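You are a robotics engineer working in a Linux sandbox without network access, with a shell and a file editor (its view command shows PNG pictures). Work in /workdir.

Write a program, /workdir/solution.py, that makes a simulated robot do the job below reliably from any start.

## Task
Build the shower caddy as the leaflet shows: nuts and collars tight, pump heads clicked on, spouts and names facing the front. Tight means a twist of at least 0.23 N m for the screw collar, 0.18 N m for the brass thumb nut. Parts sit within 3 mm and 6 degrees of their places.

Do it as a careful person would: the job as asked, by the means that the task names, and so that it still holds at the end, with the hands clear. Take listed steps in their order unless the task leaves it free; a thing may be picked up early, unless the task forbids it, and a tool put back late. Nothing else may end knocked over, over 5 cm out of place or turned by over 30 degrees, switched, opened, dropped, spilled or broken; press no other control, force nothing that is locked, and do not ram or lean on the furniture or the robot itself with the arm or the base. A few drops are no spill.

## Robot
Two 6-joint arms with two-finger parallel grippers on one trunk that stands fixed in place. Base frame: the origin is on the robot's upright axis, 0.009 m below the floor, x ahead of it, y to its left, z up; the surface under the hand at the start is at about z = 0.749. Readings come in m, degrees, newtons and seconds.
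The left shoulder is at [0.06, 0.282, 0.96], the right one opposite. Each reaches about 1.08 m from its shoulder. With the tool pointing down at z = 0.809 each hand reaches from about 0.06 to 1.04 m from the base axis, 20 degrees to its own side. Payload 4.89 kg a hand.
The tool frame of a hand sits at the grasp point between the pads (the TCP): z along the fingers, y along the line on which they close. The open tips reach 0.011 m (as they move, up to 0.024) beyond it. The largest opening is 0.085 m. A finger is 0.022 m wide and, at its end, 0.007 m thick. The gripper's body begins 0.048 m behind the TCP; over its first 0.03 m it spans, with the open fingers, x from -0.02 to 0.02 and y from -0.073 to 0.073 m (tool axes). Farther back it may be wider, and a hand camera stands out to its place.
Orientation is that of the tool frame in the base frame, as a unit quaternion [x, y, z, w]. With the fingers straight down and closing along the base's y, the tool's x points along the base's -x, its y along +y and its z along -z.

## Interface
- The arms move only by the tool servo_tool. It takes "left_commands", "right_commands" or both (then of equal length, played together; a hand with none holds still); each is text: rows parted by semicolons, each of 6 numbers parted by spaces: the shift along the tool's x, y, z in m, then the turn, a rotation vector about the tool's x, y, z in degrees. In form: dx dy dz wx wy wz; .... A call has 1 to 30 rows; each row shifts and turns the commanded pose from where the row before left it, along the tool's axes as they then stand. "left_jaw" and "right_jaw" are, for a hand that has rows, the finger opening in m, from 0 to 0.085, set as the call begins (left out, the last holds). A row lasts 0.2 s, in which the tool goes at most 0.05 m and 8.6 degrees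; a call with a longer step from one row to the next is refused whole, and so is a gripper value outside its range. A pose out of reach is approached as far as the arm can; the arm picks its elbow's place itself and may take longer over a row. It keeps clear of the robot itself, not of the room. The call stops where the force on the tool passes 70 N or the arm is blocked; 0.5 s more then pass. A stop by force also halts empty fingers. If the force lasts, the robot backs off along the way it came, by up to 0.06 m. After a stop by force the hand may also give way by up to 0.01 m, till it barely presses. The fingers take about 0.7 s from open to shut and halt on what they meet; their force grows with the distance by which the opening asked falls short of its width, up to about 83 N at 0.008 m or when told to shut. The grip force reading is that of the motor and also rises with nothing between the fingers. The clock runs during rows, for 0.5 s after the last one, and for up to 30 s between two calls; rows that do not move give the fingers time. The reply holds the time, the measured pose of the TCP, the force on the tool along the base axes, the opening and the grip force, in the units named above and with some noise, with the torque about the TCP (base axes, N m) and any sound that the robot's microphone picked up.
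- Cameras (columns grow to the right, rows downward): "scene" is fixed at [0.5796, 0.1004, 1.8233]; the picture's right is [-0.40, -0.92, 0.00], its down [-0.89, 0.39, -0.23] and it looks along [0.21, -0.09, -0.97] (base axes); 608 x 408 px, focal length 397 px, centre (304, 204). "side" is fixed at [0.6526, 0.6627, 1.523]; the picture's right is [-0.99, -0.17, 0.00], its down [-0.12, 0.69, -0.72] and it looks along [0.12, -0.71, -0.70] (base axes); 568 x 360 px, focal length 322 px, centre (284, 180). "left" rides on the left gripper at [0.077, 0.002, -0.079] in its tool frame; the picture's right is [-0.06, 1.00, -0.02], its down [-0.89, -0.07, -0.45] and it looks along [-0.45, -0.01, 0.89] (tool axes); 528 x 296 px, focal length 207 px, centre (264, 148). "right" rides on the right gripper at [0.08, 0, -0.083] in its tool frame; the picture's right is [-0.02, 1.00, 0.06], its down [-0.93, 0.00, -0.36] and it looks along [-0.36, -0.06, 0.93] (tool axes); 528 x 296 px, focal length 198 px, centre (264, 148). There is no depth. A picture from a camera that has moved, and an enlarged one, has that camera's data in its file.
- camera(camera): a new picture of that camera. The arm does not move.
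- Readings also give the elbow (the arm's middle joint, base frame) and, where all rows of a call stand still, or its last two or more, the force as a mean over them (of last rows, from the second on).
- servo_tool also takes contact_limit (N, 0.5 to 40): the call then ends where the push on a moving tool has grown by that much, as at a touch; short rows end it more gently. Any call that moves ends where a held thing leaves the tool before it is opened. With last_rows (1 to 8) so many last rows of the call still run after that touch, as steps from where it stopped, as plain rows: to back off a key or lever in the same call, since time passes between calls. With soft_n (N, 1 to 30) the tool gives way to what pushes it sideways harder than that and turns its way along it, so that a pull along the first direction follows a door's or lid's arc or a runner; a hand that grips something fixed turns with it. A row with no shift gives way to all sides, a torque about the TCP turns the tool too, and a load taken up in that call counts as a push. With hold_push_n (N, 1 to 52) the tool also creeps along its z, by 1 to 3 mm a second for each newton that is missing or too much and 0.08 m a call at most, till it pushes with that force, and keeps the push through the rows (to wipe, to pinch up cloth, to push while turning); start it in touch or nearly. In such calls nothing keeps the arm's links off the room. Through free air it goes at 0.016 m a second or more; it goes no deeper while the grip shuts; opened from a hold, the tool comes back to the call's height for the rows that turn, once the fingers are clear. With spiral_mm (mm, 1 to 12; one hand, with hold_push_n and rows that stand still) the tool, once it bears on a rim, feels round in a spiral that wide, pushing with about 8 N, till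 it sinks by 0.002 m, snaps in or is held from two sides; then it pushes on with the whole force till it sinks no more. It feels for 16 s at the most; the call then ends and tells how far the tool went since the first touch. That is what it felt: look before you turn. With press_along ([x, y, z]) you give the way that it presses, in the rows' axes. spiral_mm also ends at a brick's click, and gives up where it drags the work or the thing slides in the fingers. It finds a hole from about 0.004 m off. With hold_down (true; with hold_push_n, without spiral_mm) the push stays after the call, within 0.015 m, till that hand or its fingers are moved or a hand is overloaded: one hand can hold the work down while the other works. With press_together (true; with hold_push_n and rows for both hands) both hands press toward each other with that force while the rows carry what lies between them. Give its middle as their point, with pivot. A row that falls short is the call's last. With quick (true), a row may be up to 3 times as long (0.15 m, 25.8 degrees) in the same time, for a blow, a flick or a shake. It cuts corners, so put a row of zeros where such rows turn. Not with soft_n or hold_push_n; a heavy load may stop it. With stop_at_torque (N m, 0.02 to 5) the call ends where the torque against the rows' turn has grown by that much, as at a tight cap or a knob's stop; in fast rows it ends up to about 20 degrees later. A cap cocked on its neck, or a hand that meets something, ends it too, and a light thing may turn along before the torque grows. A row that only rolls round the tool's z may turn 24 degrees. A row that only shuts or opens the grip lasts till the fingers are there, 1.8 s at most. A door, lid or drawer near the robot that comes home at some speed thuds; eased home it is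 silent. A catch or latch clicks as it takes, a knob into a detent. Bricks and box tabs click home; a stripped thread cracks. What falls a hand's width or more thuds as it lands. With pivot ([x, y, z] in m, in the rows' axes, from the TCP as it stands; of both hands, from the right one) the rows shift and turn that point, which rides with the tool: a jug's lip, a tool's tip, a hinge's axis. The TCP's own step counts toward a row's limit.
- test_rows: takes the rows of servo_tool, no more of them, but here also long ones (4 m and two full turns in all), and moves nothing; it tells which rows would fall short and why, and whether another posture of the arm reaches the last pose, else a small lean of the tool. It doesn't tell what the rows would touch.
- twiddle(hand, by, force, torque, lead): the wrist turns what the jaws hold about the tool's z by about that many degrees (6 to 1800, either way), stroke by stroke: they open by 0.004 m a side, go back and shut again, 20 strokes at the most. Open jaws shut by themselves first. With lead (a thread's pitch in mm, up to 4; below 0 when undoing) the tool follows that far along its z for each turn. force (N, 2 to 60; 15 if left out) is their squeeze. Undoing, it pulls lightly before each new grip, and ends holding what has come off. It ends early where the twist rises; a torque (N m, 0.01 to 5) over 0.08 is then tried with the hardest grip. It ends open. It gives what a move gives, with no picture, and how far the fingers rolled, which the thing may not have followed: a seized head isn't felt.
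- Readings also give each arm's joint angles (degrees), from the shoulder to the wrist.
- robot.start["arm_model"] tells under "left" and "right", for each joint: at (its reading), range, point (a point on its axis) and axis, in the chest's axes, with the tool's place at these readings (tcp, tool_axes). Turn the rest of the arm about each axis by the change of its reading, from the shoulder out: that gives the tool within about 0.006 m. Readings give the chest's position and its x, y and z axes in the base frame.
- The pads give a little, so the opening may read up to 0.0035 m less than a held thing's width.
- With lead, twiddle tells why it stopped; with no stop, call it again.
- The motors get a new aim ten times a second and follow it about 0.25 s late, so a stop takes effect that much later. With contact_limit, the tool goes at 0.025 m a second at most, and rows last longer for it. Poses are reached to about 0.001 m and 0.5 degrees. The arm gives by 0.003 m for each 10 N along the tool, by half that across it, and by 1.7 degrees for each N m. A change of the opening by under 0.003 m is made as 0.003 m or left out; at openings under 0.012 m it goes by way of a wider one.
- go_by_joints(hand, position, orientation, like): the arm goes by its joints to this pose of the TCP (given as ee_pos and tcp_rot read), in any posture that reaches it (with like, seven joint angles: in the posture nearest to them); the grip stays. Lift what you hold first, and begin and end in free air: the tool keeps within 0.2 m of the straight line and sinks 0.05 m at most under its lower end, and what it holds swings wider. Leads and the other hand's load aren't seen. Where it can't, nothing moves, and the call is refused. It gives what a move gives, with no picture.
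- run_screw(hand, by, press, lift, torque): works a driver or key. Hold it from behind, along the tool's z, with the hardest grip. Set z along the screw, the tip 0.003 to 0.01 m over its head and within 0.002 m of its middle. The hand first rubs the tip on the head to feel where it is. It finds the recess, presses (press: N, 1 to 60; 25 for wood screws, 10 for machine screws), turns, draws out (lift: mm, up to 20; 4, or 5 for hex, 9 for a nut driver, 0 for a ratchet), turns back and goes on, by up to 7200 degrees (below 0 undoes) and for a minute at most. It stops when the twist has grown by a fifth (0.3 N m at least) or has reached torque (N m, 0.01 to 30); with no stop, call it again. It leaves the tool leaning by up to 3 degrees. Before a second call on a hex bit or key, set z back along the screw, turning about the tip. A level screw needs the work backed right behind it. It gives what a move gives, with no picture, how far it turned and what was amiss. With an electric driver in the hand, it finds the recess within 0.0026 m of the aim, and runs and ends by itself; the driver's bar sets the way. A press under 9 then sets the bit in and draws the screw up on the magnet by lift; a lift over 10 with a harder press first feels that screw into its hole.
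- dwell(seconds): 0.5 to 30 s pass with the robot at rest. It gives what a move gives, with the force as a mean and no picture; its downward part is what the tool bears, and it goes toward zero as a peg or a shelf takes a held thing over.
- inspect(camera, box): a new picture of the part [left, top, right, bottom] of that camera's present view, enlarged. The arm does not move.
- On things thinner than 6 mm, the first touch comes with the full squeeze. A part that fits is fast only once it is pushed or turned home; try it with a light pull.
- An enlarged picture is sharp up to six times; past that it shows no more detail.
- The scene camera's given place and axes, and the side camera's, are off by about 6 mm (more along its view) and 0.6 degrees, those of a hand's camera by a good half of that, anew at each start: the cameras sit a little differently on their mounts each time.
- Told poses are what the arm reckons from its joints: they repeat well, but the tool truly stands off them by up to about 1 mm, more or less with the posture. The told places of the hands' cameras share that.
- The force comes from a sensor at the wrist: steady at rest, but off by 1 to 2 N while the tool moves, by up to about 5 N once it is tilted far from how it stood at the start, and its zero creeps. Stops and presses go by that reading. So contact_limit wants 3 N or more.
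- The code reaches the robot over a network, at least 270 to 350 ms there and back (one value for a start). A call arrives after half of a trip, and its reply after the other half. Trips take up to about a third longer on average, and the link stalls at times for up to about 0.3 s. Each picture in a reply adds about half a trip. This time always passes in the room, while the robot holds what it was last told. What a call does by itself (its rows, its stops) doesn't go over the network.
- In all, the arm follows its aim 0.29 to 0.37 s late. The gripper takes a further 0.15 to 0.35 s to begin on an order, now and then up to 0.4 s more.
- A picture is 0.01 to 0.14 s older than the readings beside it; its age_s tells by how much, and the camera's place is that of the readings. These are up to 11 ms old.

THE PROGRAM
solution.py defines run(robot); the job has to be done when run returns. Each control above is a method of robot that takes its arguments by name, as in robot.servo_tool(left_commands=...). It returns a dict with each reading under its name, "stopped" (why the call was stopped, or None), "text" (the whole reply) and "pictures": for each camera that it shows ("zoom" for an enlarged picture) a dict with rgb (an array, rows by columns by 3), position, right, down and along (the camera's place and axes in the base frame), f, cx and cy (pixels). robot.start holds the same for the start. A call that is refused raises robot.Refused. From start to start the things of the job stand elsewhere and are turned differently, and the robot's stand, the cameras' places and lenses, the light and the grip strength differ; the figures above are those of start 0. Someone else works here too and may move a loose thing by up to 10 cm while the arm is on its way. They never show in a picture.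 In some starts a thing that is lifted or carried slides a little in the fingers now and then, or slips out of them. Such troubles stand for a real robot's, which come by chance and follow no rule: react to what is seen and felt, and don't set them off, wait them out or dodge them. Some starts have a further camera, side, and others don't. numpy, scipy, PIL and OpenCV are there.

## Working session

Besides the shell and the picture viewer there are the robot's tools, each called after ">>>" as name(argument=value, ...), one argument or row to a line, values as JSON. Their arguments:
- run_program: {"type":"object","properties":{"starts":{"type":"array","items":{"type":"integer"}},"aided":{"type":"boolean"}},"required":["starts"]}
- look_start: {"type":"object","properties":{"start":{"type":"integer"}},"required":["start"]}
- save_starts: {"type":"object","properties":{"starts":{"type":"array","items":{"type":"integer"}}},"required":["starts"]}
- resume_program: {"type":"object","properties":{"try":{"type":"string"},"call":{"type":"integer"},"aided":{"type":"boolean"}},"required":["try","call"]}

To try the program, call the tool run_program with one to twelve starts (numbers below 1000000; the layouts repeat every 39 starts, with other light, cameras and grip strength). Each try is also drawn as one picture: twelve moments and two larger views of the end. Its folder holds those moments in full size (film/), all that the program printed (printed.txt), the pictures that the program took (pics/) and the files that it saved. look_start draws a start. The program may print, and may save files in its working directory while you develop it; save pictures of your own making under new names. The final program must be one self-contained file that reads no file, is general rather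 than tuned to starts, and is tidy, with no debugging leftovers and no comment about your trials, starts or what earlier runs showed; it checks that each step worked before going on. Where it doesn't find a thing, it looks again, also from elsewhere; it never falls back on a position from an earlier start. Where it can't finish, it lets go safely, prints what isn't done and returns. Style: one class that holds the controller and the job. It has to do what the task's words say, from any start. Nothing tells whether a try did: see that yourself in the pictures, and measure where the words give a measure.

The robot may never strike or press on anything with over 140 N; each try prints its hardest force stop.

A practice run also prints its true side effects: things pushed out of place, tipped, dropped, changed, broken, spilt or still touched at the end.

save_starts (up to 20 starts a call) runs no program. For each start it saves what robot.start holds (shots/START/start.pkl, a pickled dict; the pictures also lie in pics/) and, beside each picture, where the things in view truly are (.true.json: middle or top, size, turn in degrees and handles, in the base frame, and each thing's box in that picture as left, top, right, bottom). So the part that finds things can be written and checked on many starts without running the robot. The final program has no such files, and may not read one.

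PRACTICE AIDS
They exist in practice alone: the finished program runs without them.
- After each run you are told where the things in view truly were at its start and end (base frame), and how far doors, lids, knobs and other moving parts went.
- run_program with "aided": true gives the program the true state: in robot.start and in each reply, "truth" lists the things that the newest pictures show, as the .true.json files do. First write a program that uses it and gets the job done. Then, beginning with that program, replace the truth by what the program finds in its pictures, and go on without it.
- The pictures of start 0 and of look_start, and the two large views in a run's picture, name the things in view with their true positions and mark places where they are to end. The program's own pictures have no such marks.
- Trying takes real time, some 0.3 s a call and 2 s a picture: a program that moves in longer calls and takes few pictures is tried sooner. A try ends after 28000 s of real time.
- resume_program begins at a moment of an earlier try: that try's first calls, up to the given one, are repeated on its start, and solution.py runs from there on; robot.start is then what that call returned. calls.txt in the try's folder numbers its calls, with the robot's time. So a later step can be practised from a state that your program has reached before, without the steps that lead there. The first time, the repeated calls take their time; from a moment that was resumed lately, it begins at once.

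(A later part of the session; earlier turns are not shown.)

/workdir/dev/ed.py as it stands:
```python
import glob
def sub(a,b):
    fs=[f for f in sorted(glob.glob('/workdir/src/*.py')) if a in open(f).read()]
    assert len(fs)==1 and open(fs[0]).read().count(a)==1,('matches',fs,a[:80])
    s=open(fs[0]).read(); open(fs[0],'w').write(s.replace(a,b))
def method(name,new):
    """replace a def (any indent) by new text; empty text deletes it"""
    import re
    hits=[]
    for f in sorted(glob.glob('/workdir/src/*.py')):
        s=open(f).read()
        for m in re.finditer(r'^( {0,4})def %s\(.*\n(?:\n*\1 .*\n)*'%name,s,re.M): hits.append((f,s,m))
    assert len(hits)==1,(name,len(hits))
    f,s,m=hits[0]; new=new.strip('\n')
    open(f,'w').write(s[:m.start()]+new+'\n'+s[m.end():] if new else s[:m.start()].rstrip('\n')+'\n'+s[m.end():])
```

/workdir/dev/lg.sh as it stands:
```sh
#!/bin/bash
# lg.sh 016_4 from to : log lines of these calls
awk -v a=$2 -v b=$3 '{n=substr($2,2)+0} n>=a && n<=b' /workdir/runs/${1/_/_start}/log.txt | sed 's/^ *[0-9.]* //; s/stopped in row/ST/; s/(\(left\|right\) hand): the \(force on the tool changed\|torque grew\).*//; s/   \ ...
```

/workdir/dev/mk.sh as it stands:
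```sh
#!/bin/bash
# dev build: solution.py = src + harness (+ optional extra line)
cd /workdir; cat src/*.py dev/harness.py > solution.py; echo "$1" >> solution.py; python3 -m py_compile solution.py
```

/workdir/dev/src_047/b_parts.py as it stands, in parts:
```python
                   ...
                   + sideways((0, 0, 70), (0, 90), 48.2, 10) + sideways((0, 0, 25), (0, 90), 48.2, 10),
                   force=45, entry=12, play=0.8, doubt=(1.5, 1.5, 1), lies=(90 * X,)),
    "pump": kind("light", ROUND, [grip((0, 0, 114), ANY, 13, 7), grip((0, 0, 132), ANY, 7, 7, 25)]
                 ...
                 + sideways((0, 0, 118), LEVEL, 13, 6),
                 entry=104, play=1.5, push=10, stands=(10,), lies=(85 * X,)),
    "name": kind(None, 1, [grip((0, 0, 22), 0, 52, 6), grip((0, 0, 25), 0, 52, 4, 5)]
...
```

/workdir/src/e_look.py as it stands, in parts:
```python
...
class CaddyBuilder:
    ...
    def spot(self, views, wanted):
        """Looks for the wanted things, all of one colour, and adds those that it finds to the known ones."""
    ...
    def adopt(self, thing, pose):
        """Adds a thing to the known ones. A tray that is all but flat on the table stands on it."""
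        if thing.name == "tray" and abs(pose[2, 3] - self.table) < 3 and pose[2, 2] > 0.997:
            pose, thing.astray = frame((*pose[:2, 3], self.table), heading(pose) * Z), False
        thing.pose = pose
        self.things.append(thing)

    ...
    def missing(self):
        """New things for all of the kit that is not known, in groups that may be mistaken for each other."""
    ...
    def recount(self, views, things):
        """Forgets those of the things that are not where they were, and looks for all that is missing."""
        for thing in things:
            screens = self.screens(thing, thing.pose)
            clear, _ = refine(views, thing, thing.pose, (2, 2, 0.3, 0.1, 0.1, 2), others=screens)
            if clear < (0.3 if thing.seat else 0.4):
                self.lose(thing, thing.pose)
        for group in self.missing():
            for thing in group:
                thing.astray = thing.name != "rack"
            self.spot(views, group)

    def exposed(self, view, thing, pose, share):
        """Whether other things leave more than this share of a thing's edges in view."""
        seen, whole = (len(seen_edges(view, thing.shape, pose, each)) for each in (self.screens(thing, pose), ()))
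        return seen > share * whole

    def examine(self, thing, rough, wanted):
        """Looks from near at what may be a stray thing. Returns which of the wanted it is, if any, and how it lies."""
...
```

>>> resume_program(
  try="050_start216",
  call=118,
)

```text
start 216: the program crashed; ended at 307 s after 2 calls; force stops 0; side effects: none; picture: runs/051_start216/film.png
truly, at the start (base frame, m): caddy base middle [1.005, 0.1, 0.792], turned 92.0 degrees; green caddy bottle middle [0.654, 0.506, 0.789], turned 180.0 degrees; dip tube pump middle [0.923, -0.13, 0.806], turned 120.0 degrees; green name plate middle [0.858, -0.323, 0.75], turned -81.0 degrees; orange caddy bottle middle [0.84, 0.517, 0.789], turned 69.0 degrees; dip tube pump middle [0.938, -0.179, 0.806], turned -74.0 degrees; orange name plate middle [0.835, -0.171, 0.75], turned 99.0 degrees; pink caddy bottle middle [0.958, 0.448, 0.789], turned 57.0 degrees; dip tube pump middle [0.951, -0.228, 0.806], turned 172.0 degrees; pink name plate middle [0.846, -0.247, 0.75], turned 99.0 degrees; lock plate middle [0.808, 0.004, 0.746], turned 91.0 degrees; white drip tray middle [0.704, 0.111, 0.74], turned 90.0 degrees; screw collar middle [0.868, 0.341, 0.739], turned -112.0 degrees; pump head middle [0.777, 0.239, 0.741], turned -90.0 degrees; screw collar middle [0.779, 0.362, 0.739], turned -111.0 degrees; pump head middle [0.923, 0.397, 0.741], turned -147.0 degrees
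truly, at the end (base frame, m): caddy base middle [0.925, 0.141, 0.792], turned -76.0 degrees; green caddy bottle middle [0.654, 0.506, 0.789], turned 180.0 degrees; dip tube pump middle [0.923, -0.13, 0.806], turned 120.0 degrees; green name plate middle [0.858, -0.323, 0.75], turned -81.0 degrees; orange caddy bottle middle [0.84, 0.517, 0.789], turned 69.0 degrees; dip tube pump middle [0.938, -0.179, 0.806], turned -74.0 degrees; orange name plate middle [0.835, -0.171, 0.75], turned 99.0 degrees; pink caddy bottle middle [0.958, 0.448, 0.789], turned 57.0 degrees; dip tube pump middle [0.951, -0.228, 0.806], turned 172.0 degrees; lock plate middle [0.808, 0.004, 0.746], turned 91.0 degrees; white drip tray middle [0.817, -0.409, 0.74], turned 0.0 degrees; screw collar middle [0.709, -0.132, 0.739], turned -143.0 degrees; pump head middle [0.852, 0.36, 0.741], turned -60.0 degrees; screw collar middle [0.779, 0.362, 0.739], turned -111.0 degrees; pump head middle [0.696, 0.384, 0.741], turned -60.0 degrees; screw collar middle [0.781, -0.314, 0.739], turned 122.0 degrees
Traceback (most recent call last):
  File "solution.py", line 2246, in run
    c.build()
    ~~~~~~~^^
  File "solution.py", line 2166, in g
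    try: r = f(s, *a, **k); return r
             ~^^^^^^^^^^^^
  File "solution.py", line 2125, in build
    if self.persist(self.first_look) and self.persist(self.bring_base):
                                         ~~~~~~~~~~~~^^^^^^^^^^^^^^^^^
  File "solution.py", line 2104, in persist
    action()
    ~~~~~~^^
  File "solution.py", line 2166, in g
    try: r = f(s, *a, **k); return r
             ~^^^^^^^^^^^^
  File "solution.py", line 2012, in bring_base
    self.haul(move.caddy.pose, move.plans, move.lift)
    ~~~~~~~~~^^^^^^^^^^^^^^^^^^^^^^^^^^^^^^^^^^^^^^^^
  File "solution.py", line 1967, in haul
    self.fit([self.close_up(hand, self.visible(base), 17) for hand in HANDS], base, 14)
              ~~~~~~~~~~~~~^^^^^^^^^^^^^^^^^^^^^^^^^^^^^^
  File "solution.py", line 2171, in g
    if after: after(s, m, r, *a, **k)
              ~~~~~^^^^^^^^^^^^^^^^^^
  File "solution.py", line 2186, in <lambda>
    _wrap('close_up', None, lambda s, *a, **k: _dump(s, '%04d' % _S.n)); _wrap('develop', None, lambda s, m, r, *a: setattr(r, 'n', _S.n))
                                               ~~~~~^^^^^^^^^^^^^^^^^^
  File "solution.py", line 2176, in _dump
    def _dump(s, tag): _p.dump({k: v for k, v in vars(s).items() if k not in ('robot', 'grasps', 'lens', 'reading') and (k != 'floor' or tag == 'first')} | ({'lens': s.lens} if tag == 'first' else {}) | {'reading': {k: v for k, v in s.reading.items() if k != 'pictures'}}, open('ov/%s.pkl' % tag, 'wb'))
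                       ~~~~~~~^^^^^^^^^^^^^^^^^^^^^^^^^^^^^^^^^^^^^^^^^^^^^^^^^^^^^^^^^^^^^^^^^^^^^^^^^^^^^^^^^^^^^^^^^^^^^^^^^^^^^^^^^^^^^^^^^^^^^^^^^^^^^^^^^^^^^^^^^^^^^^^^^^^^^^^^^^^^^^^^^^^^^^^^^^^^^^^^^^^^^^^^^^^^^^^^^^^^^^^^^^^^^^^^^^^^^^^^^^^^^^^^^^^^^^^^^^^^^^^^^^^^^^^^^^^^^^^^^^^^^^^^^^^^^^^^^
AttributeError: Can't get local object 'run.<locals>.<lambda>'
```

```bash
cd /workdir/dev; ./mk.sh '
def run(robot):
    c = resumed(robot, "050_216", 118)
    c.steps = c.steps[:2]
    CaddyBuilder.first_look = lambda s: None
    c.build()
'
```

```text
(no output)
```

>>> resume_program(
  try="050_start216",
  call=118,
)

```text
start 216: the program ran to its end; ended at 613 s after 155 calls; force stops 0; side effects: none; picture: runs/052_start216/film.png
truly, at the start (base frame, m): caddy base middle [1.005, 0.1, 0.792], turned 92.0 degrees; green caddy bottle middle [0.654, 0.506, 0.789], turned 180.0 degrees; dip tube pump middle [0.923, -0.13, 0.806], turned 120.0 degrees; green name plate middle [0.858, -0.323, 0.75], turned -81.0 degrees; orange caddy bottle middle [0.84, 0.517, 0.789], turned 69.0 degrees; dip tube pump middle [0.938, -0.179, 0.806], turned -74.0 degrees; orange name plate middle [0.835, -0.171, 0.75], turned 99.0 degrees; pink caddy bottle middle [0.958, 0.448, 0.789], turned 57.0 degrees; dip tube pump middle [0.951, -0.228, 0.806], turned 172.0 degrees; pink name plate middle [0.846, -0.247, 0.75], turned 99.0 degrees; lock plate middle [0.808, 0.004, 0.746], turned 91.0 degrees; white drip tray middle [0.704, 0.111, 0.74], turned 90.0 degrees; screw collar middle [0.868, 0.341, 0.739], turned -112.0 degrees; pump head middle [0.777, 0.239, 0.741], turned -90.0 degrees; screw collar middle [0.779, 0.362, 0.739], turned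 -111.0 degrees; pump head middle [0.923, 0.397, 0.741], turned -147.0 degrees
truly, at the end (base frame, m): caddy base middle [0.704, 0.18, 0.792], turned -89.0 degrees; green caddy bottle middle [0.729, 0.246, 0.795], turned -179.0 degrees; dip tube pump middle [0.923, -0.13, 0.806], turned 120.0 degrees; green name plate middle [0.858, -0.323, 0.75], turned -81.0 degrees; orange caddy bottle middle [0.84, 0.517, 0.789], turned 69.0 degrees; dip tube pump middle [0.938, -0.179, 0.806], turned -74.0 degrees; orange name plate middle [0.835, -0.171, 0.75], turned 99.0 degrees; pink caddy bottle middle [0.958, 0.448, 0.789], turned 57.0 degrees; dip tube pump middle [0.951, -0.228, 0.806], turned 172.0 degrees; pink name plate middle [0.846, -0.247, 0.75], turned 99.0 degrees; lock plate middle [0.808, 0.004, 0.746], turned 91.0 degrees; white drip tray middle [0.681, 0.179, 0.746], turned 91.0 degrees; screw collar middle [0.709, -0.132, 0.739], turned -143.0 degrees; pump head middle [0.852, 0.36, 0.741], turned -60.0 degrees; screw collar middle [0.779, 0.362, 0.739], turned -111.0 degrees; pump head middle [0.696, 0.384, 0.741], turned -60.0 degrees
Mishap: something lies where the base is to stand
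The caddy is built.
```

```bash
cd /workdir/dev; ./lg.sh 052_216 0 110 150 | grep -v "^#[0-9]* [lr] [0-9]" | grep -v "feel\|grip"| head -16; echo; ./lg.sh 050_214 87 250 150 | grep -v "^#[0-9]* [lr] [0-9]" | awk '/feel True/{n++; if(n%10!=1) next} {print}'
```

```text
#0 BASE [924. 140.9 731. ] h-76.0 t0.0 -> ('[700. 180. 731.3] h-90.0 t0.0', [], [('left', np.int64(-5)), ('right', np.int64(-40))], np.float64(42.4605
#3 fit base light 0.82 [923.5 140.6 732.1] h-76.0 t0.0 moved [-0.5 -0.4 1.1] [-0. -0. -0.] [2, 3]
#13 !!! bring_base RuntimeError('something lies where the base is to stand')
#49 FOLLOW [4.8 5.2 -0.4] [-0. -0. -0.3]
#53 EXAM nut [749.1 308.8 730.7] h-1.2 t1.8 -> nut 0.89 [749.7 308.2 731.5] h-1.3 t0.7 [53, 51]
#53 LOOK s=0.9280 z=731.5 missing []
#53 BASE [928.3 145.7 731.7] h-76.3 t0.0 -> ('[700. 180. 731.5] h-90.0 t0.0', ['nut'], [('left', np.int64(-5)), ('right', np.int64(-45))], np.float64(
#53 STOP [744. 600. 731.5] h0.0 t0.0
#53 HOVER nut brass [749.7 308.2 731.5] h-1.3 t0.7 left tilt 0 closing 110 110 at [0. 0. 9.3] cost 0
#57 fit nut brass 0.86 [749.3 308.4 732.7] h-1.5 t0.8 moved [-0.4 0.2 1.3] [-0.1 0.1 -0.2] [57, 55]
#98 FOLLOW [0.3 0.1 -0.3] [-0. -0. -0.]
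#98 LOOK s=0.9280 z=731.5 missing []
#98 BASE [928.6 145.8 731.4] h-76.4 t0.1 -> ('[700. 180. 731.5] h-90.0 t0.0', [], [('left', np.int64(-5)), ('right', np.int64(-45))], np.float64(42.35
#102 fit base light 0.81 [929.1 145.6 731.9] h-76.5 t0.1 moved [0.5 -0.3 0.5] [0. 0. -0.1] [101, 102]

#87 fit bottle orange 0.74 [902. 25.5 759.8] h-88.7 t0.0 moved [-0.3 0.5 2.4] [-0. -0. 0.3] [85, 87]
#87 == STEP bottle pink [70. 28. 6.] real 236 cpu 31
#87 HOVER bottle pink [841.5 383.5 751.2] h15.0 t0.0 left tilt -30 closing 90 180 at [0. 0. 121.4] cost 15
#91 fit bottle pink 0.85 [840.4 383.2 751.8] h14.4 t0.1 moved [-1.1 -0.3 0.6] [-0. -0. -0.6] [91, 89]
#93 feel False [0.3 0.4 0. ]
#96 grip bottle 0.58 foot [-1.7 -0.2 0.8] [-0. -0.7 -0.1]
#96 fit base light 0.72 [871.7 24.6 751. ] h-88.8 t0.0 moved [-0.5 0. 0. ] [0. 0. 0.2] [96]
#98 feel True [0.2 -0.1 6.9]
#113 feel True [0.5 -0.8 6.6]
#127 SEEK False [-1.3 -0.3 7.4] [0.1 0.2 -1.9]
#129 grip bottle 0.53 foot [1.8 -0.1 -1.1] [-0. 0.8 -0. ]
#129 fit base light 0.72 [871.5 24.8 751. ] h-88.9 t0.0 moved [-0.2 0.2 -0. ] [0. 0. -0.1] [129]
#131 feel True [-1.4 -0.2 7.3]
#146 feel True [-0.2 0.2 6.5]
#160 SEEK False [0. -0.8 6.5] [0.2 0.1 -0.3]
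#162 grip bottle 0.62 foot [3.4 0.1 -2. ] [-0.1 1.4 -0.2]
#162 fit base light 0.71 [871. 25.1 751. ] h-89.2 t0.0 moved [-0.5 0.3 0. ] [0. 0. -0.2] [162]
#164 feel True [-0.2 -0.1 16.3]
#178 feel True [0.1 -0.1 6.6]
#193 feel True [0.2 -0.3 6.4]
#194 SEEK False [0.4 2.3 6.5] [0.2 -0.4 -0.8]
#194 !!! insert RuntimeError('the bottle does not go in')
#196 grip bottle 0.71 foot [2.7 -0.2 -1.6] [-0. 1.1 -0.2]
#234 FOLLOW [0.2 1.8 0. ] [-0. -0. -0.]
#234 LOOK s=1.0739 z=751.4 missing []
#234 == STEP bottle pink [70. 28. 6.] real 699 cpu 46
#234 HOVER bottle pink [839.5 382.9 751.8] h-75.7 t0.4 left tilt -30 closing 180 180 at [0. 0. 121.4] cost 15
#238 fit bottle pink 0.86 [841.2 383.3 751.2] h-76.3 t0.3 moved [1.5 0.3 -0.6] [0.1 -0.1 -0.6] [238, 236]
#240 feel False [0.6 -0.4 0.8]
#243 grip bottle 0.64 foot [0. 0.2 -0.1] [-0.2 -0.1 -0.2]
#243 fit base light 0.72 [871. 27.1 751. ] h-89.1 t0.0 moved [-0.2 0.2 -0. ] [0. -0. 0.1] [243]
#245 SEEK True [0.3 -0.5 1.3] [-0.1 -0.1 0.2]
#250 fit bottle pink 0.74 [902.9 -47.8 758.4] h-89.3 t0.0 moved [0.6 -0.2 1. ] [-0. -0. -0.2] [248, 250]
#250 == STEP plate None [0. 28. 106.] real 753 cpu 48
#250 HOVER plate light [731.7 65.1 762.8] h93.4 t0.0 left tilt 40 closing 270 270 at [0. 0. 3.8] cost 25
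```

```bash
cd /workdir/dev; cat > p45.py <<'E'
from ed import *
sub("force=45, entry=12, play=0.8,","force=45, entry=12, seated=8.5, play=0.8,")
sub("entry=104, play=1.5,","entry=104, seated=12, play=1.5,")
E
python3 p45.py; ./lg.sh 050_213 660 849 150 | grep -v "^#[0-9]* [lr] [0-9]" | grep -v "feel" | sed -n '/HOVER name orange/,$p' | head -40; sed -n '/    def exposed/,$p' ../src/e_look.py; sed -n '/    def plausible/,/    def screens/p' ../src/e_look.py
```

```text
#684 HOVER name orange [870.7 -367.8 749.9] h97.9 t0.0 right tilt -15 closing 180 180 at [0. 0. 23.1] cost 38
#689 fit name orange 0.70 [870.9 -367.4 750. ] h98.0 t0.0 moved [0.2 0.4 0.1] [0. -0. 0.1] [689, 687]
#697 grip name 0.80 foot [-0.6 -0.3 0.3] [0. -0.4 0. ]
#697 fit base light 0.83 [835.7 97.1 745.6] h-83.5 t0.0 moved [-0.4 -0. 0.9] [0. 0. 0.1] [697, 695]
#733 FOLLOW [0.8 0.4 0. ] [-0. 0. 0.1]
#733 LOOK s=0.9256 z=744.8 missing [('name', 'orange')]
#733 == STEP name orange [0. -58.1 6. ] real 2802 cpu 143
#737 fit name pink 0.82 [850.4 -215.4 750.1] h97.6 t0.0 moved [0.7 -0.8 -0.1] [-0. 0. -0.4] [737, 735]
#737 NAME pink [-0. 0. 180.]
#737 HOVER name pink [850.4 -215.4 750.1] h-82.4 t0.0 right tilt -20 closing 180 180 at [0. 0. 20.4] cost 10
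#741 fit name pink 0.82 [849.4 -215.6 750.3] h-82.5 t0.0 moved [-0.9 -0.3 0.3] [-0. -0. -0.1] [741, 739]
#748 grip name 0.76 foot [-0.8 -0. 0.7] [-0. -0.6 -0.1]
#748 fit base light 0.73 [836.2 97.5 744.8] h-83.6 t0.1 moved [-0.3 0. -0.8] [0.1 0. -0.2] [748, 746]
#750 SEEK True [0.1 -0.5 0.6] [-0.2 -0.1 -0.2]
#755 fit name pink 0.77 [789.7 26.6 750.7] h-83.5 t0.0 moved [-0.4 -0.5 0.4] [-0. -0. 0.1] [753, 755]
#755 NAME pink [0. 0. 0.]
#755 == STEP name orange [0. -58.1 6. ] real 2877 cpu 146
#755 !!! install RuntimeError('no name is to be seen')
#789 FOLLOW [0.5 0.1 0. ] [-0. 0. 0.1]
#789 LOOK s=0.9256 z=744.8 missing [('name', 'orange')]
#789 == STEP name orange [0. -58.1 6. ] real 2949 cpu 183
#789 !!! install RuntimeError('no name is to be seen')
#821 FOLLOW [0. -0. 0.] [-0. -0. 0.1]
#825 EXAM name [784.3 91.7 749.5] h-84.7 t4.8 -> name 0.63 [782. 92.2 750.5] h-83.1 t1.8 [825, 823]
#825 LOOK s=0.9256 z=744.8 missing []
#825 == STEP name orange [0. -58.1 6. ] real 3072 cpu 224
#829 fit name orange 0.82 [782.5 91.9 750.2] h-83.4 t0.9 moved [0.2 -0.2 -0.3] [-0.6 -0.8 -0.3] [829, 827]
#829 NAME orange [0. 0. 0.]
#829 HOVER name orange [782.5 91.9 750.2] h-83.4 t0.9 right tilt -20 closing 180 180 at [0. 0. 23.1] cost 36
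#834 fit name orange 0.78 [782.4 90.2 751.1] h-84.2 t0.8 moved [-0.1 -1.5 1. ] [-0.8 -0.2 -0.8] [834, 832]
#839 grip name 0.67 foot [-0.9 -0. 0.6] [0. -0.7 -0. ]
#839 fit base light 0.80 [836.6 97.2 744.9] h-83.3 t0.1 moved [-0.2 -0.4 0.1] [-0. 0. 0.] [839]
#841 SEEK True [-0.2 0. 0.5] [0.1 0.1 -0.2]
#846 fit name orange 0.80 [782.6 90.8 750.6] h-83.4 t0.1 moved [-0.6 -0.1 0.1] [-0. -0. -0.] [844, 846]
#846 NAME orange [0. 0. 0.]
#849 END real 3138 cpu 227
    def exposed(self, view, thing, pose, share):
        """Whether other things leave more than this share of a thing's edges in view."""
        seen, whole = (len(seen_edges(view, thing.shape, pose, each)) for each in (self.screens(thing, pose), ()))
        return seen > share * whole

    def examine(self, thing, rough, wanted):
        """Looks from near at what may be a stray thing. Returns which of the wanted it is, if any, and how it lies."""
        views, kinds = self.peer_at(thing, rough, 60), {other.name: other for other in wanted}
        searched = [self.unexplained(view, thing.colour) for view in views]
        clear, pose = self.settle(searched, thing, rough, depth=3, others=self.screens(thing, rough))
        fits = [Record(clear=clear + 0.02, name=thing.name, pose=pose), *self.rolled(searched, thing, rough),
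                *self.sightings(searched[0], searched, list(kinds.values()), [(apply(rough, thing.middle), 40)])]
        for fit in fits:
            fit.weakest = weakest(views, kinds[fit.name], fit.pose, self.screens(thing, fit.pose))
        for fit in sorted(fits, key=lambda fit: -fit.clear - fit.weakest * (fit.name in self.LONG)):
            share = 0.1 if fit.name == "plate" else 0.4  # The lock plate mirrors the bottles' colours.
            if fit.clear > 0.45 and fit.weakest > 0.2 and self.plausible(views, kinds[fit.name], fit.pose, share):
                return kinds[fit.name], fit
        return None, None
    def plausible(self, views, thing, pose, share=0.3):
        """Whether the place is vacant and has the thing's colour."""
        coloured = any(coverage(view, thing, pose, self.screens(thing, pose)) > share for view in views)
        return coloured and not self.taken(thing, pose)

    def spot(self, views, wanted):
        """Looks for the wanted things, all of one colour, and adds those that it finds to the known ones."""
        astray, fits, examined = wanted[0].astray, [], []
        searched = [self.unexplained(view, wanted[0].colour) for view in views] if astray else views
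        hints = [(lost.spot, 100) for lost in self.lost] + [(self.base.pose[:3, 3], 170)] if astray else []
        for view in searched:
            fits += self.sightings(view, searched, list({thing.name: thing for thing in wanted}.values()), hints)
            for fit in sorted(fits, key=lambda fit: -fit.rating):
                thing = next((thing for thing in wanted if thing.name == fit.name), None)
                least = (0.35 - 0.15 * astray) if view is searched[-1] else 0.52
                if not thing or fit.clear < least or not self.plausible(views, thing, fit.pose):
                    continue
                if astray:
                    middle = apply(fit.pose, thing.middle)
                    if len(examined) > 4 or any(length(middle - other) < 12 for other in examined):
                        continue
                    examined.append(middle)
                    thing, fit = self.examine(thing, fit.pose, wanted)
                if thing:
                    self.adopt(thing, fit.pose)
                    wanted = [other for other in wanted if other is not thing]
            if not wanted:
                return

    def adopt(self, thing, pose):
        """Adds a thing to the known ones. A tray that is all but flat on the table stands on it."""
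        if thing.name == "tray" and abs(pose[2, 3] - self.table) < 3 and pose[2, 2] > 0.997:
            pose, thing.astray = frame((*pose[:2, 3], self.table), heading(pose) * Z), False
        thing.pose = pose
        self.things.append(thing)

    def screens(self, thing, pose, near=170):
```

```bash
cd /workdir/dev; sed -n '/    def borne/,/    def plausible/p;/    def lose/,/    def correct/p;/    def peer_at/,/    def locate/p;/    def taken/,/    def known/p' ../src/e_look.py; ./lg.sh 050_213 697 701 260
```

```text
    def borne(self, thing, poses):
        """Whether a thing in each of these poses has something under it and is not sunk in the table."""
        points = apply(poses, np.vstack([thing.corners, thing.corners * (0.5, 0.5, 1)]))
        chart = widened(relief(np.minimum(self.floor, self.table + 12), self.things), 10)
        return (headroom(chart, points) < 10) & (points[..., 2].min(-1) > self.table - 5)

    def sightings(self, view, views, things, hints):
        """Rated poses for those patches in a view, or places near the hints, that look most like one of the things."""
        hints = [(project(view, point), reach) for point, reach in hints]
        guesses = [(*self.match(view, thing, rest, pixel, reach), thing) for thing in things
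                   for pixel, reach in [*hints, *self.blobs(view, thing)] for rest in self.resting(thing, thing.astray)]
        guesses += [(0.9, lost.pose, thing) for thing in things for lost in self.lost if lost.name == thing.name]
        for score, pose, thing in sorted(guesses, key=lambda guess: -guess[0])[:7 * len(things)]:
            _, pose = self.settle([view], thing, pose)
            sigmas = (3, 3, 0.3, 0.1, 0.1, 3)
            if thing.astray:
                sigmas = (3, 3, 3, 6, 6, 4)
                _, pose = refine(views, thing, self.lift(view, views, thing, pose), sigmas)
            clear, pose = refine(views, thing, pose, sigmas, others=self.screens(thing, pose))
            if self.exposed(view, thing, pose, 0.25) and (not thing.astray or self.borne(thing, pose)):
                yield Record(rating=clear + 0.3 * score, clear=clear, name=thing.name, pose=pose)

    def plausible(self, views, thing, pose, share=0.3):
    def lose(self, thing, pose):
        """Forgets a thing, but for where it last was."""
        if thing is self.base:
            thing.pose = frame((*pose[:2, 3], self.table), heading(pose) * Z)
        else:
            self.things = self.others(thing)
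            self.lost = [*self.lost[-2:], Record(name=thing.name, pose=thing.pose, spot=(*pose[:2, 3], self.table))]

    def correct(self, thing, pose):
    def peer_at(self, thing, pose, height, turns=(0, -60, 60)):
        """Close-ups of where a thing would be in this pose, from where least of it is hidden."""
        middle, choices = apply(pose, thing.middle), []
        for hand in HANDS:
            clearance = self.clearance(hand, 85, 12)
            for turn, (tilt, rise) in itertools.product(turns, ((10, 0), (35, 0), (25, 90))):
                aim = frame(middle, turn * Z) @ about(Y, 10 - tilt) @ frame((height + rise + thing.radius) * Z)
                home = reachable(hand, aim @ about(Y, -10) @ DOWN)
                home = reachable(hand, moved(home, max(20 - clearance(home), 0) * Z))
                effort = length((home - aim)[:3, 3]) + rise + tilt + abs(turn) / 2 - np.sign(middle[1]) * HANDS[hand]
                if clearance(home) > 10 and abs(posture(hand, home).spin) < FULL_SPIN - 10:
                    choices.append((self.outlook(hand, home, 85, thing, pose) / (150 + effort), hand, home))
        if not choices:
            raise RuntimeError(f"no hand can look at the {thing.name}")
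        _, hand, home = max(choices, key=lambda choice: choice[0])
        poses = self.vantages(hand, home, 85, thing, pose)
        self.travel(hand, poses[0], 85)
        return self.look_from(hand, poses, apply(pose, thing.corners), 22)

    def locate(self, hand, thing, reach):
    def taken(self, thing, pose):
        """Whether a known thing, its through holes included, already fills the place."""
        core = apply(pose, thing.middle + 0.7 * (thing.corners - thing.middle))
        solids = [(other.shape[(other.shape[:, 8] > 0) | (other.shape[:, 4] > 0)], inverse(other.pose))
                  for other in self.others(thing) if other.name not in ("rack", "base")]
        return any(np.mean(distance(shape, apply(back, core)) < 1 - thing.astray) > 0.15 for shape, back in solids)

    def missing(self):
        """New things for all of the kit that is not known, in groups that may be mistaken for each other."""
        groups = [[(name, None, 1)] for name in ("base", "plate", "tray", "rack")]
        groups += [[(name, colour, 1)] for name in ("bottle", "name") for colour in self.COLOURS]
        groups += [[("pump", None, 3)], [("head", None, 3), ("collar", None, 3)], [("nut", None, 2)]]
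        groups = [[self.new_thing(name, colour) for name, colour, count in group
                   for _ in range(count - len(self.known(name, colour)))] for group in groups]
        return [group for group in groups if group]

    def known(self, name, colour=None):
#697 grip name 0.80 foot [-0.6 -0.3 0.3] [0. -0.4 0. ]
#697 fit base light 0.83 [835.7 97.1 745.6] h-83.5 t0.0 moved [-0.4 -0. 0.9] [0. 0. 0.1] [697, 695]
#698 r 1 [781.2 90.8 804.9] F [1.1 -0.1 0.7] T -0.01 0.2 0.01 gap 48.1 33 e55 s21
#699 r 6 conta=4 [781. 91.7 799.6] F [0.4 0.1 1.8] T 0.0 0.13 0.0 gap 38.0 0 e55 s21 ST 5 (right hand): the held thing left the tool; the commanded pose is now the measured one
#699 !!! feel RuntimeError('the name has slipped out of the fingers')
#699 feel None [-0. 0.6 5.8]
#700 r 1 right=0.047 [781. 91.6 799.6] F [0.7 0.1 0.9] T -0.02 0.16 0.0 gap 47.3 0 e55 s21
#701 r 3 [781.2 91.7 829.3] F [0.9 0.2 0.1] T -0.04 0.16 -0.03 gap 47.3 0 e54 s21
```

```bash
cd /workdir/dev; cat > p46.py <<'E'
from ed import *
sub('''                thing.astray = thing.name != "rack"
            self.spot(views, group)
''','''                thing.astray = thing.name != "rack"
            self.spot(views, group)
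        for lost in self.lost[::-1]:
            for thing in [thing for group in self.missing() for thing in group if thing.name == lost.name][:1]:
                thing.astray = thing.name != "rack"
                found, fit = self.examine(thing, lost.pose, [thing])
                if found:
                    self.adopt(found, fit.pose)
''')
sub('''Forgets those of the things that are not where they were, and looks for all that is missing.''','''Forgets the things that are not where they were. Looks for all that is missing, lastly from near.''')
E
python3 p46.py; ls ../runs/050_start213/ov | grep pre; ./mk.sh '
def run(robot):
    c = resumed(robot, "050_213", "pre0701")
    c.review()
    CaddyBuilder.first_look = CaddyBuilder.bring_base = lambda s: None
    c.build()
'
```

```text
pre0059.pkl
pre0701.pkl
pre0757.pkl
pre0789.pkl
```

>>> resume_program(
  try="050_start213",
  call=701,
)

```text
start 213: the program ran to its end; ended at 1676 s after 84 calls; force stops 0; side effects: none; picture: runs/053_start213/film.png
truly, at the start (base frame, m): caddy base middle [0.876, 0.13, 0.804], turned 97.0 degrees; green caddy bottle middle [0.824, 0.465, 0.801], turned -31.0 degrees; dip tube pump middle [0.919, -0.108, 0.818], turned 28.0 degrees; green name plate middle [0.861, -0.29, 0.763], turned -82.0 degrees; orange caddy bottle middle [0.818, 0.32, 0.801], turned -41.0 degrees; dip tube pump middle [0.918, -0.159, 0.818], turned -97.0 degrees; orange name plate middle [0.871, -0.367, 0.763], turned 98.0 degrees; pink caddy bottle middle [0.903, 0.341, 0.801], turned 42.0 degrees; dip tube pump middle [0.917, -0.21, 0.818], turned -103.0 degrees; pink name plate middle [0.85, -0.214, 0.763], turned -82.0 degrees; lock plate middle [0.711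, 0.075, 0.759], turned 86.0 degrees; white drip tray middle [0.623, -0.009, 0.752], turned -92.0 degrees; screw collar middle [0.632, 0.283, 0.751], turned -45.0 degrees; pump head middle [0.742, 0.267, 0.753], turned 170.0 degrees; screw collar middle [0.719, 0.314, 0.751], turned -121.0 degrees; pump head middle [0.623, 0.344, 0.753], turned -83.0 degrees
truly, at the end (base frame, m): caddy base middle [0.836, 0.098, 0.804], turned -83.0 degrees; green caddy bottle middle [0.854, 0.166, 0.808], turned 5.0 degrees; dip tube pump middle [0.854, 0.166, 0.833], turned 39.0 degrees; green name plate middle [0.775, 0.157, 0.764], turned -83.0 degrees; orange caddy bottle middle [0.861, 0.101, 0.808], turned 6.0 degrees; dip tube pump middle [0.861, 0.101, 0.833], turned -62.0 degrees; orange name plate middle [0.782, 0.092, 0.764], turned -83.0 degrees; pink caddy bottle middle [0.868, 0.036, 0.808], turned 7.0 degrees; dip tube pump middle [0.868, 0.036, 0.833], turned -127.0 degrees; pink name plate middle [0.789, 0.028, 0.764], turned -83.0 degrees; lock plate middle [0.862, 0.101, 0.845], turned 97.0 degrees; white drip tray middle [0.813, 0.096, 0.759], turned -84.0 degrees; screw collar middle [0.861, 0.101, 0.863], turned -64.0 degrees; pump head middle [0.853, 0.034, 0.898], turned -84.0 degrees; screw collar middle [0.854, 0.166, 0.863], turned -126.0 degrees; pump head middle [0.846, 0.099, 0.898], turned -83.0 degrees
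The caddy is built.
```

```bash
cd /workdir/dev; grep -n "snap" sim.py | head -3; timeout 550 python3 sim.py looks/c23.pkl 2>&1 | tail -5 | cut -c1-200; ./mk.sh
```

```text
8:        c=s.c; r=dict(c.reading,stopped=None,text='snap')
23 t586 cpu18 (967,-117,-82) HAUL[-30, -30]^0(924,-120,-89) (924,-120,-89) tra:r0(9) bot:l-45(23) bot:l-50(33) bot:r-45(36) pla:r45(39) nut:l-30(15) ~l-40/110 nut:r-15(8) ~r-15/140 pum:r-35(18) pum:r-
```

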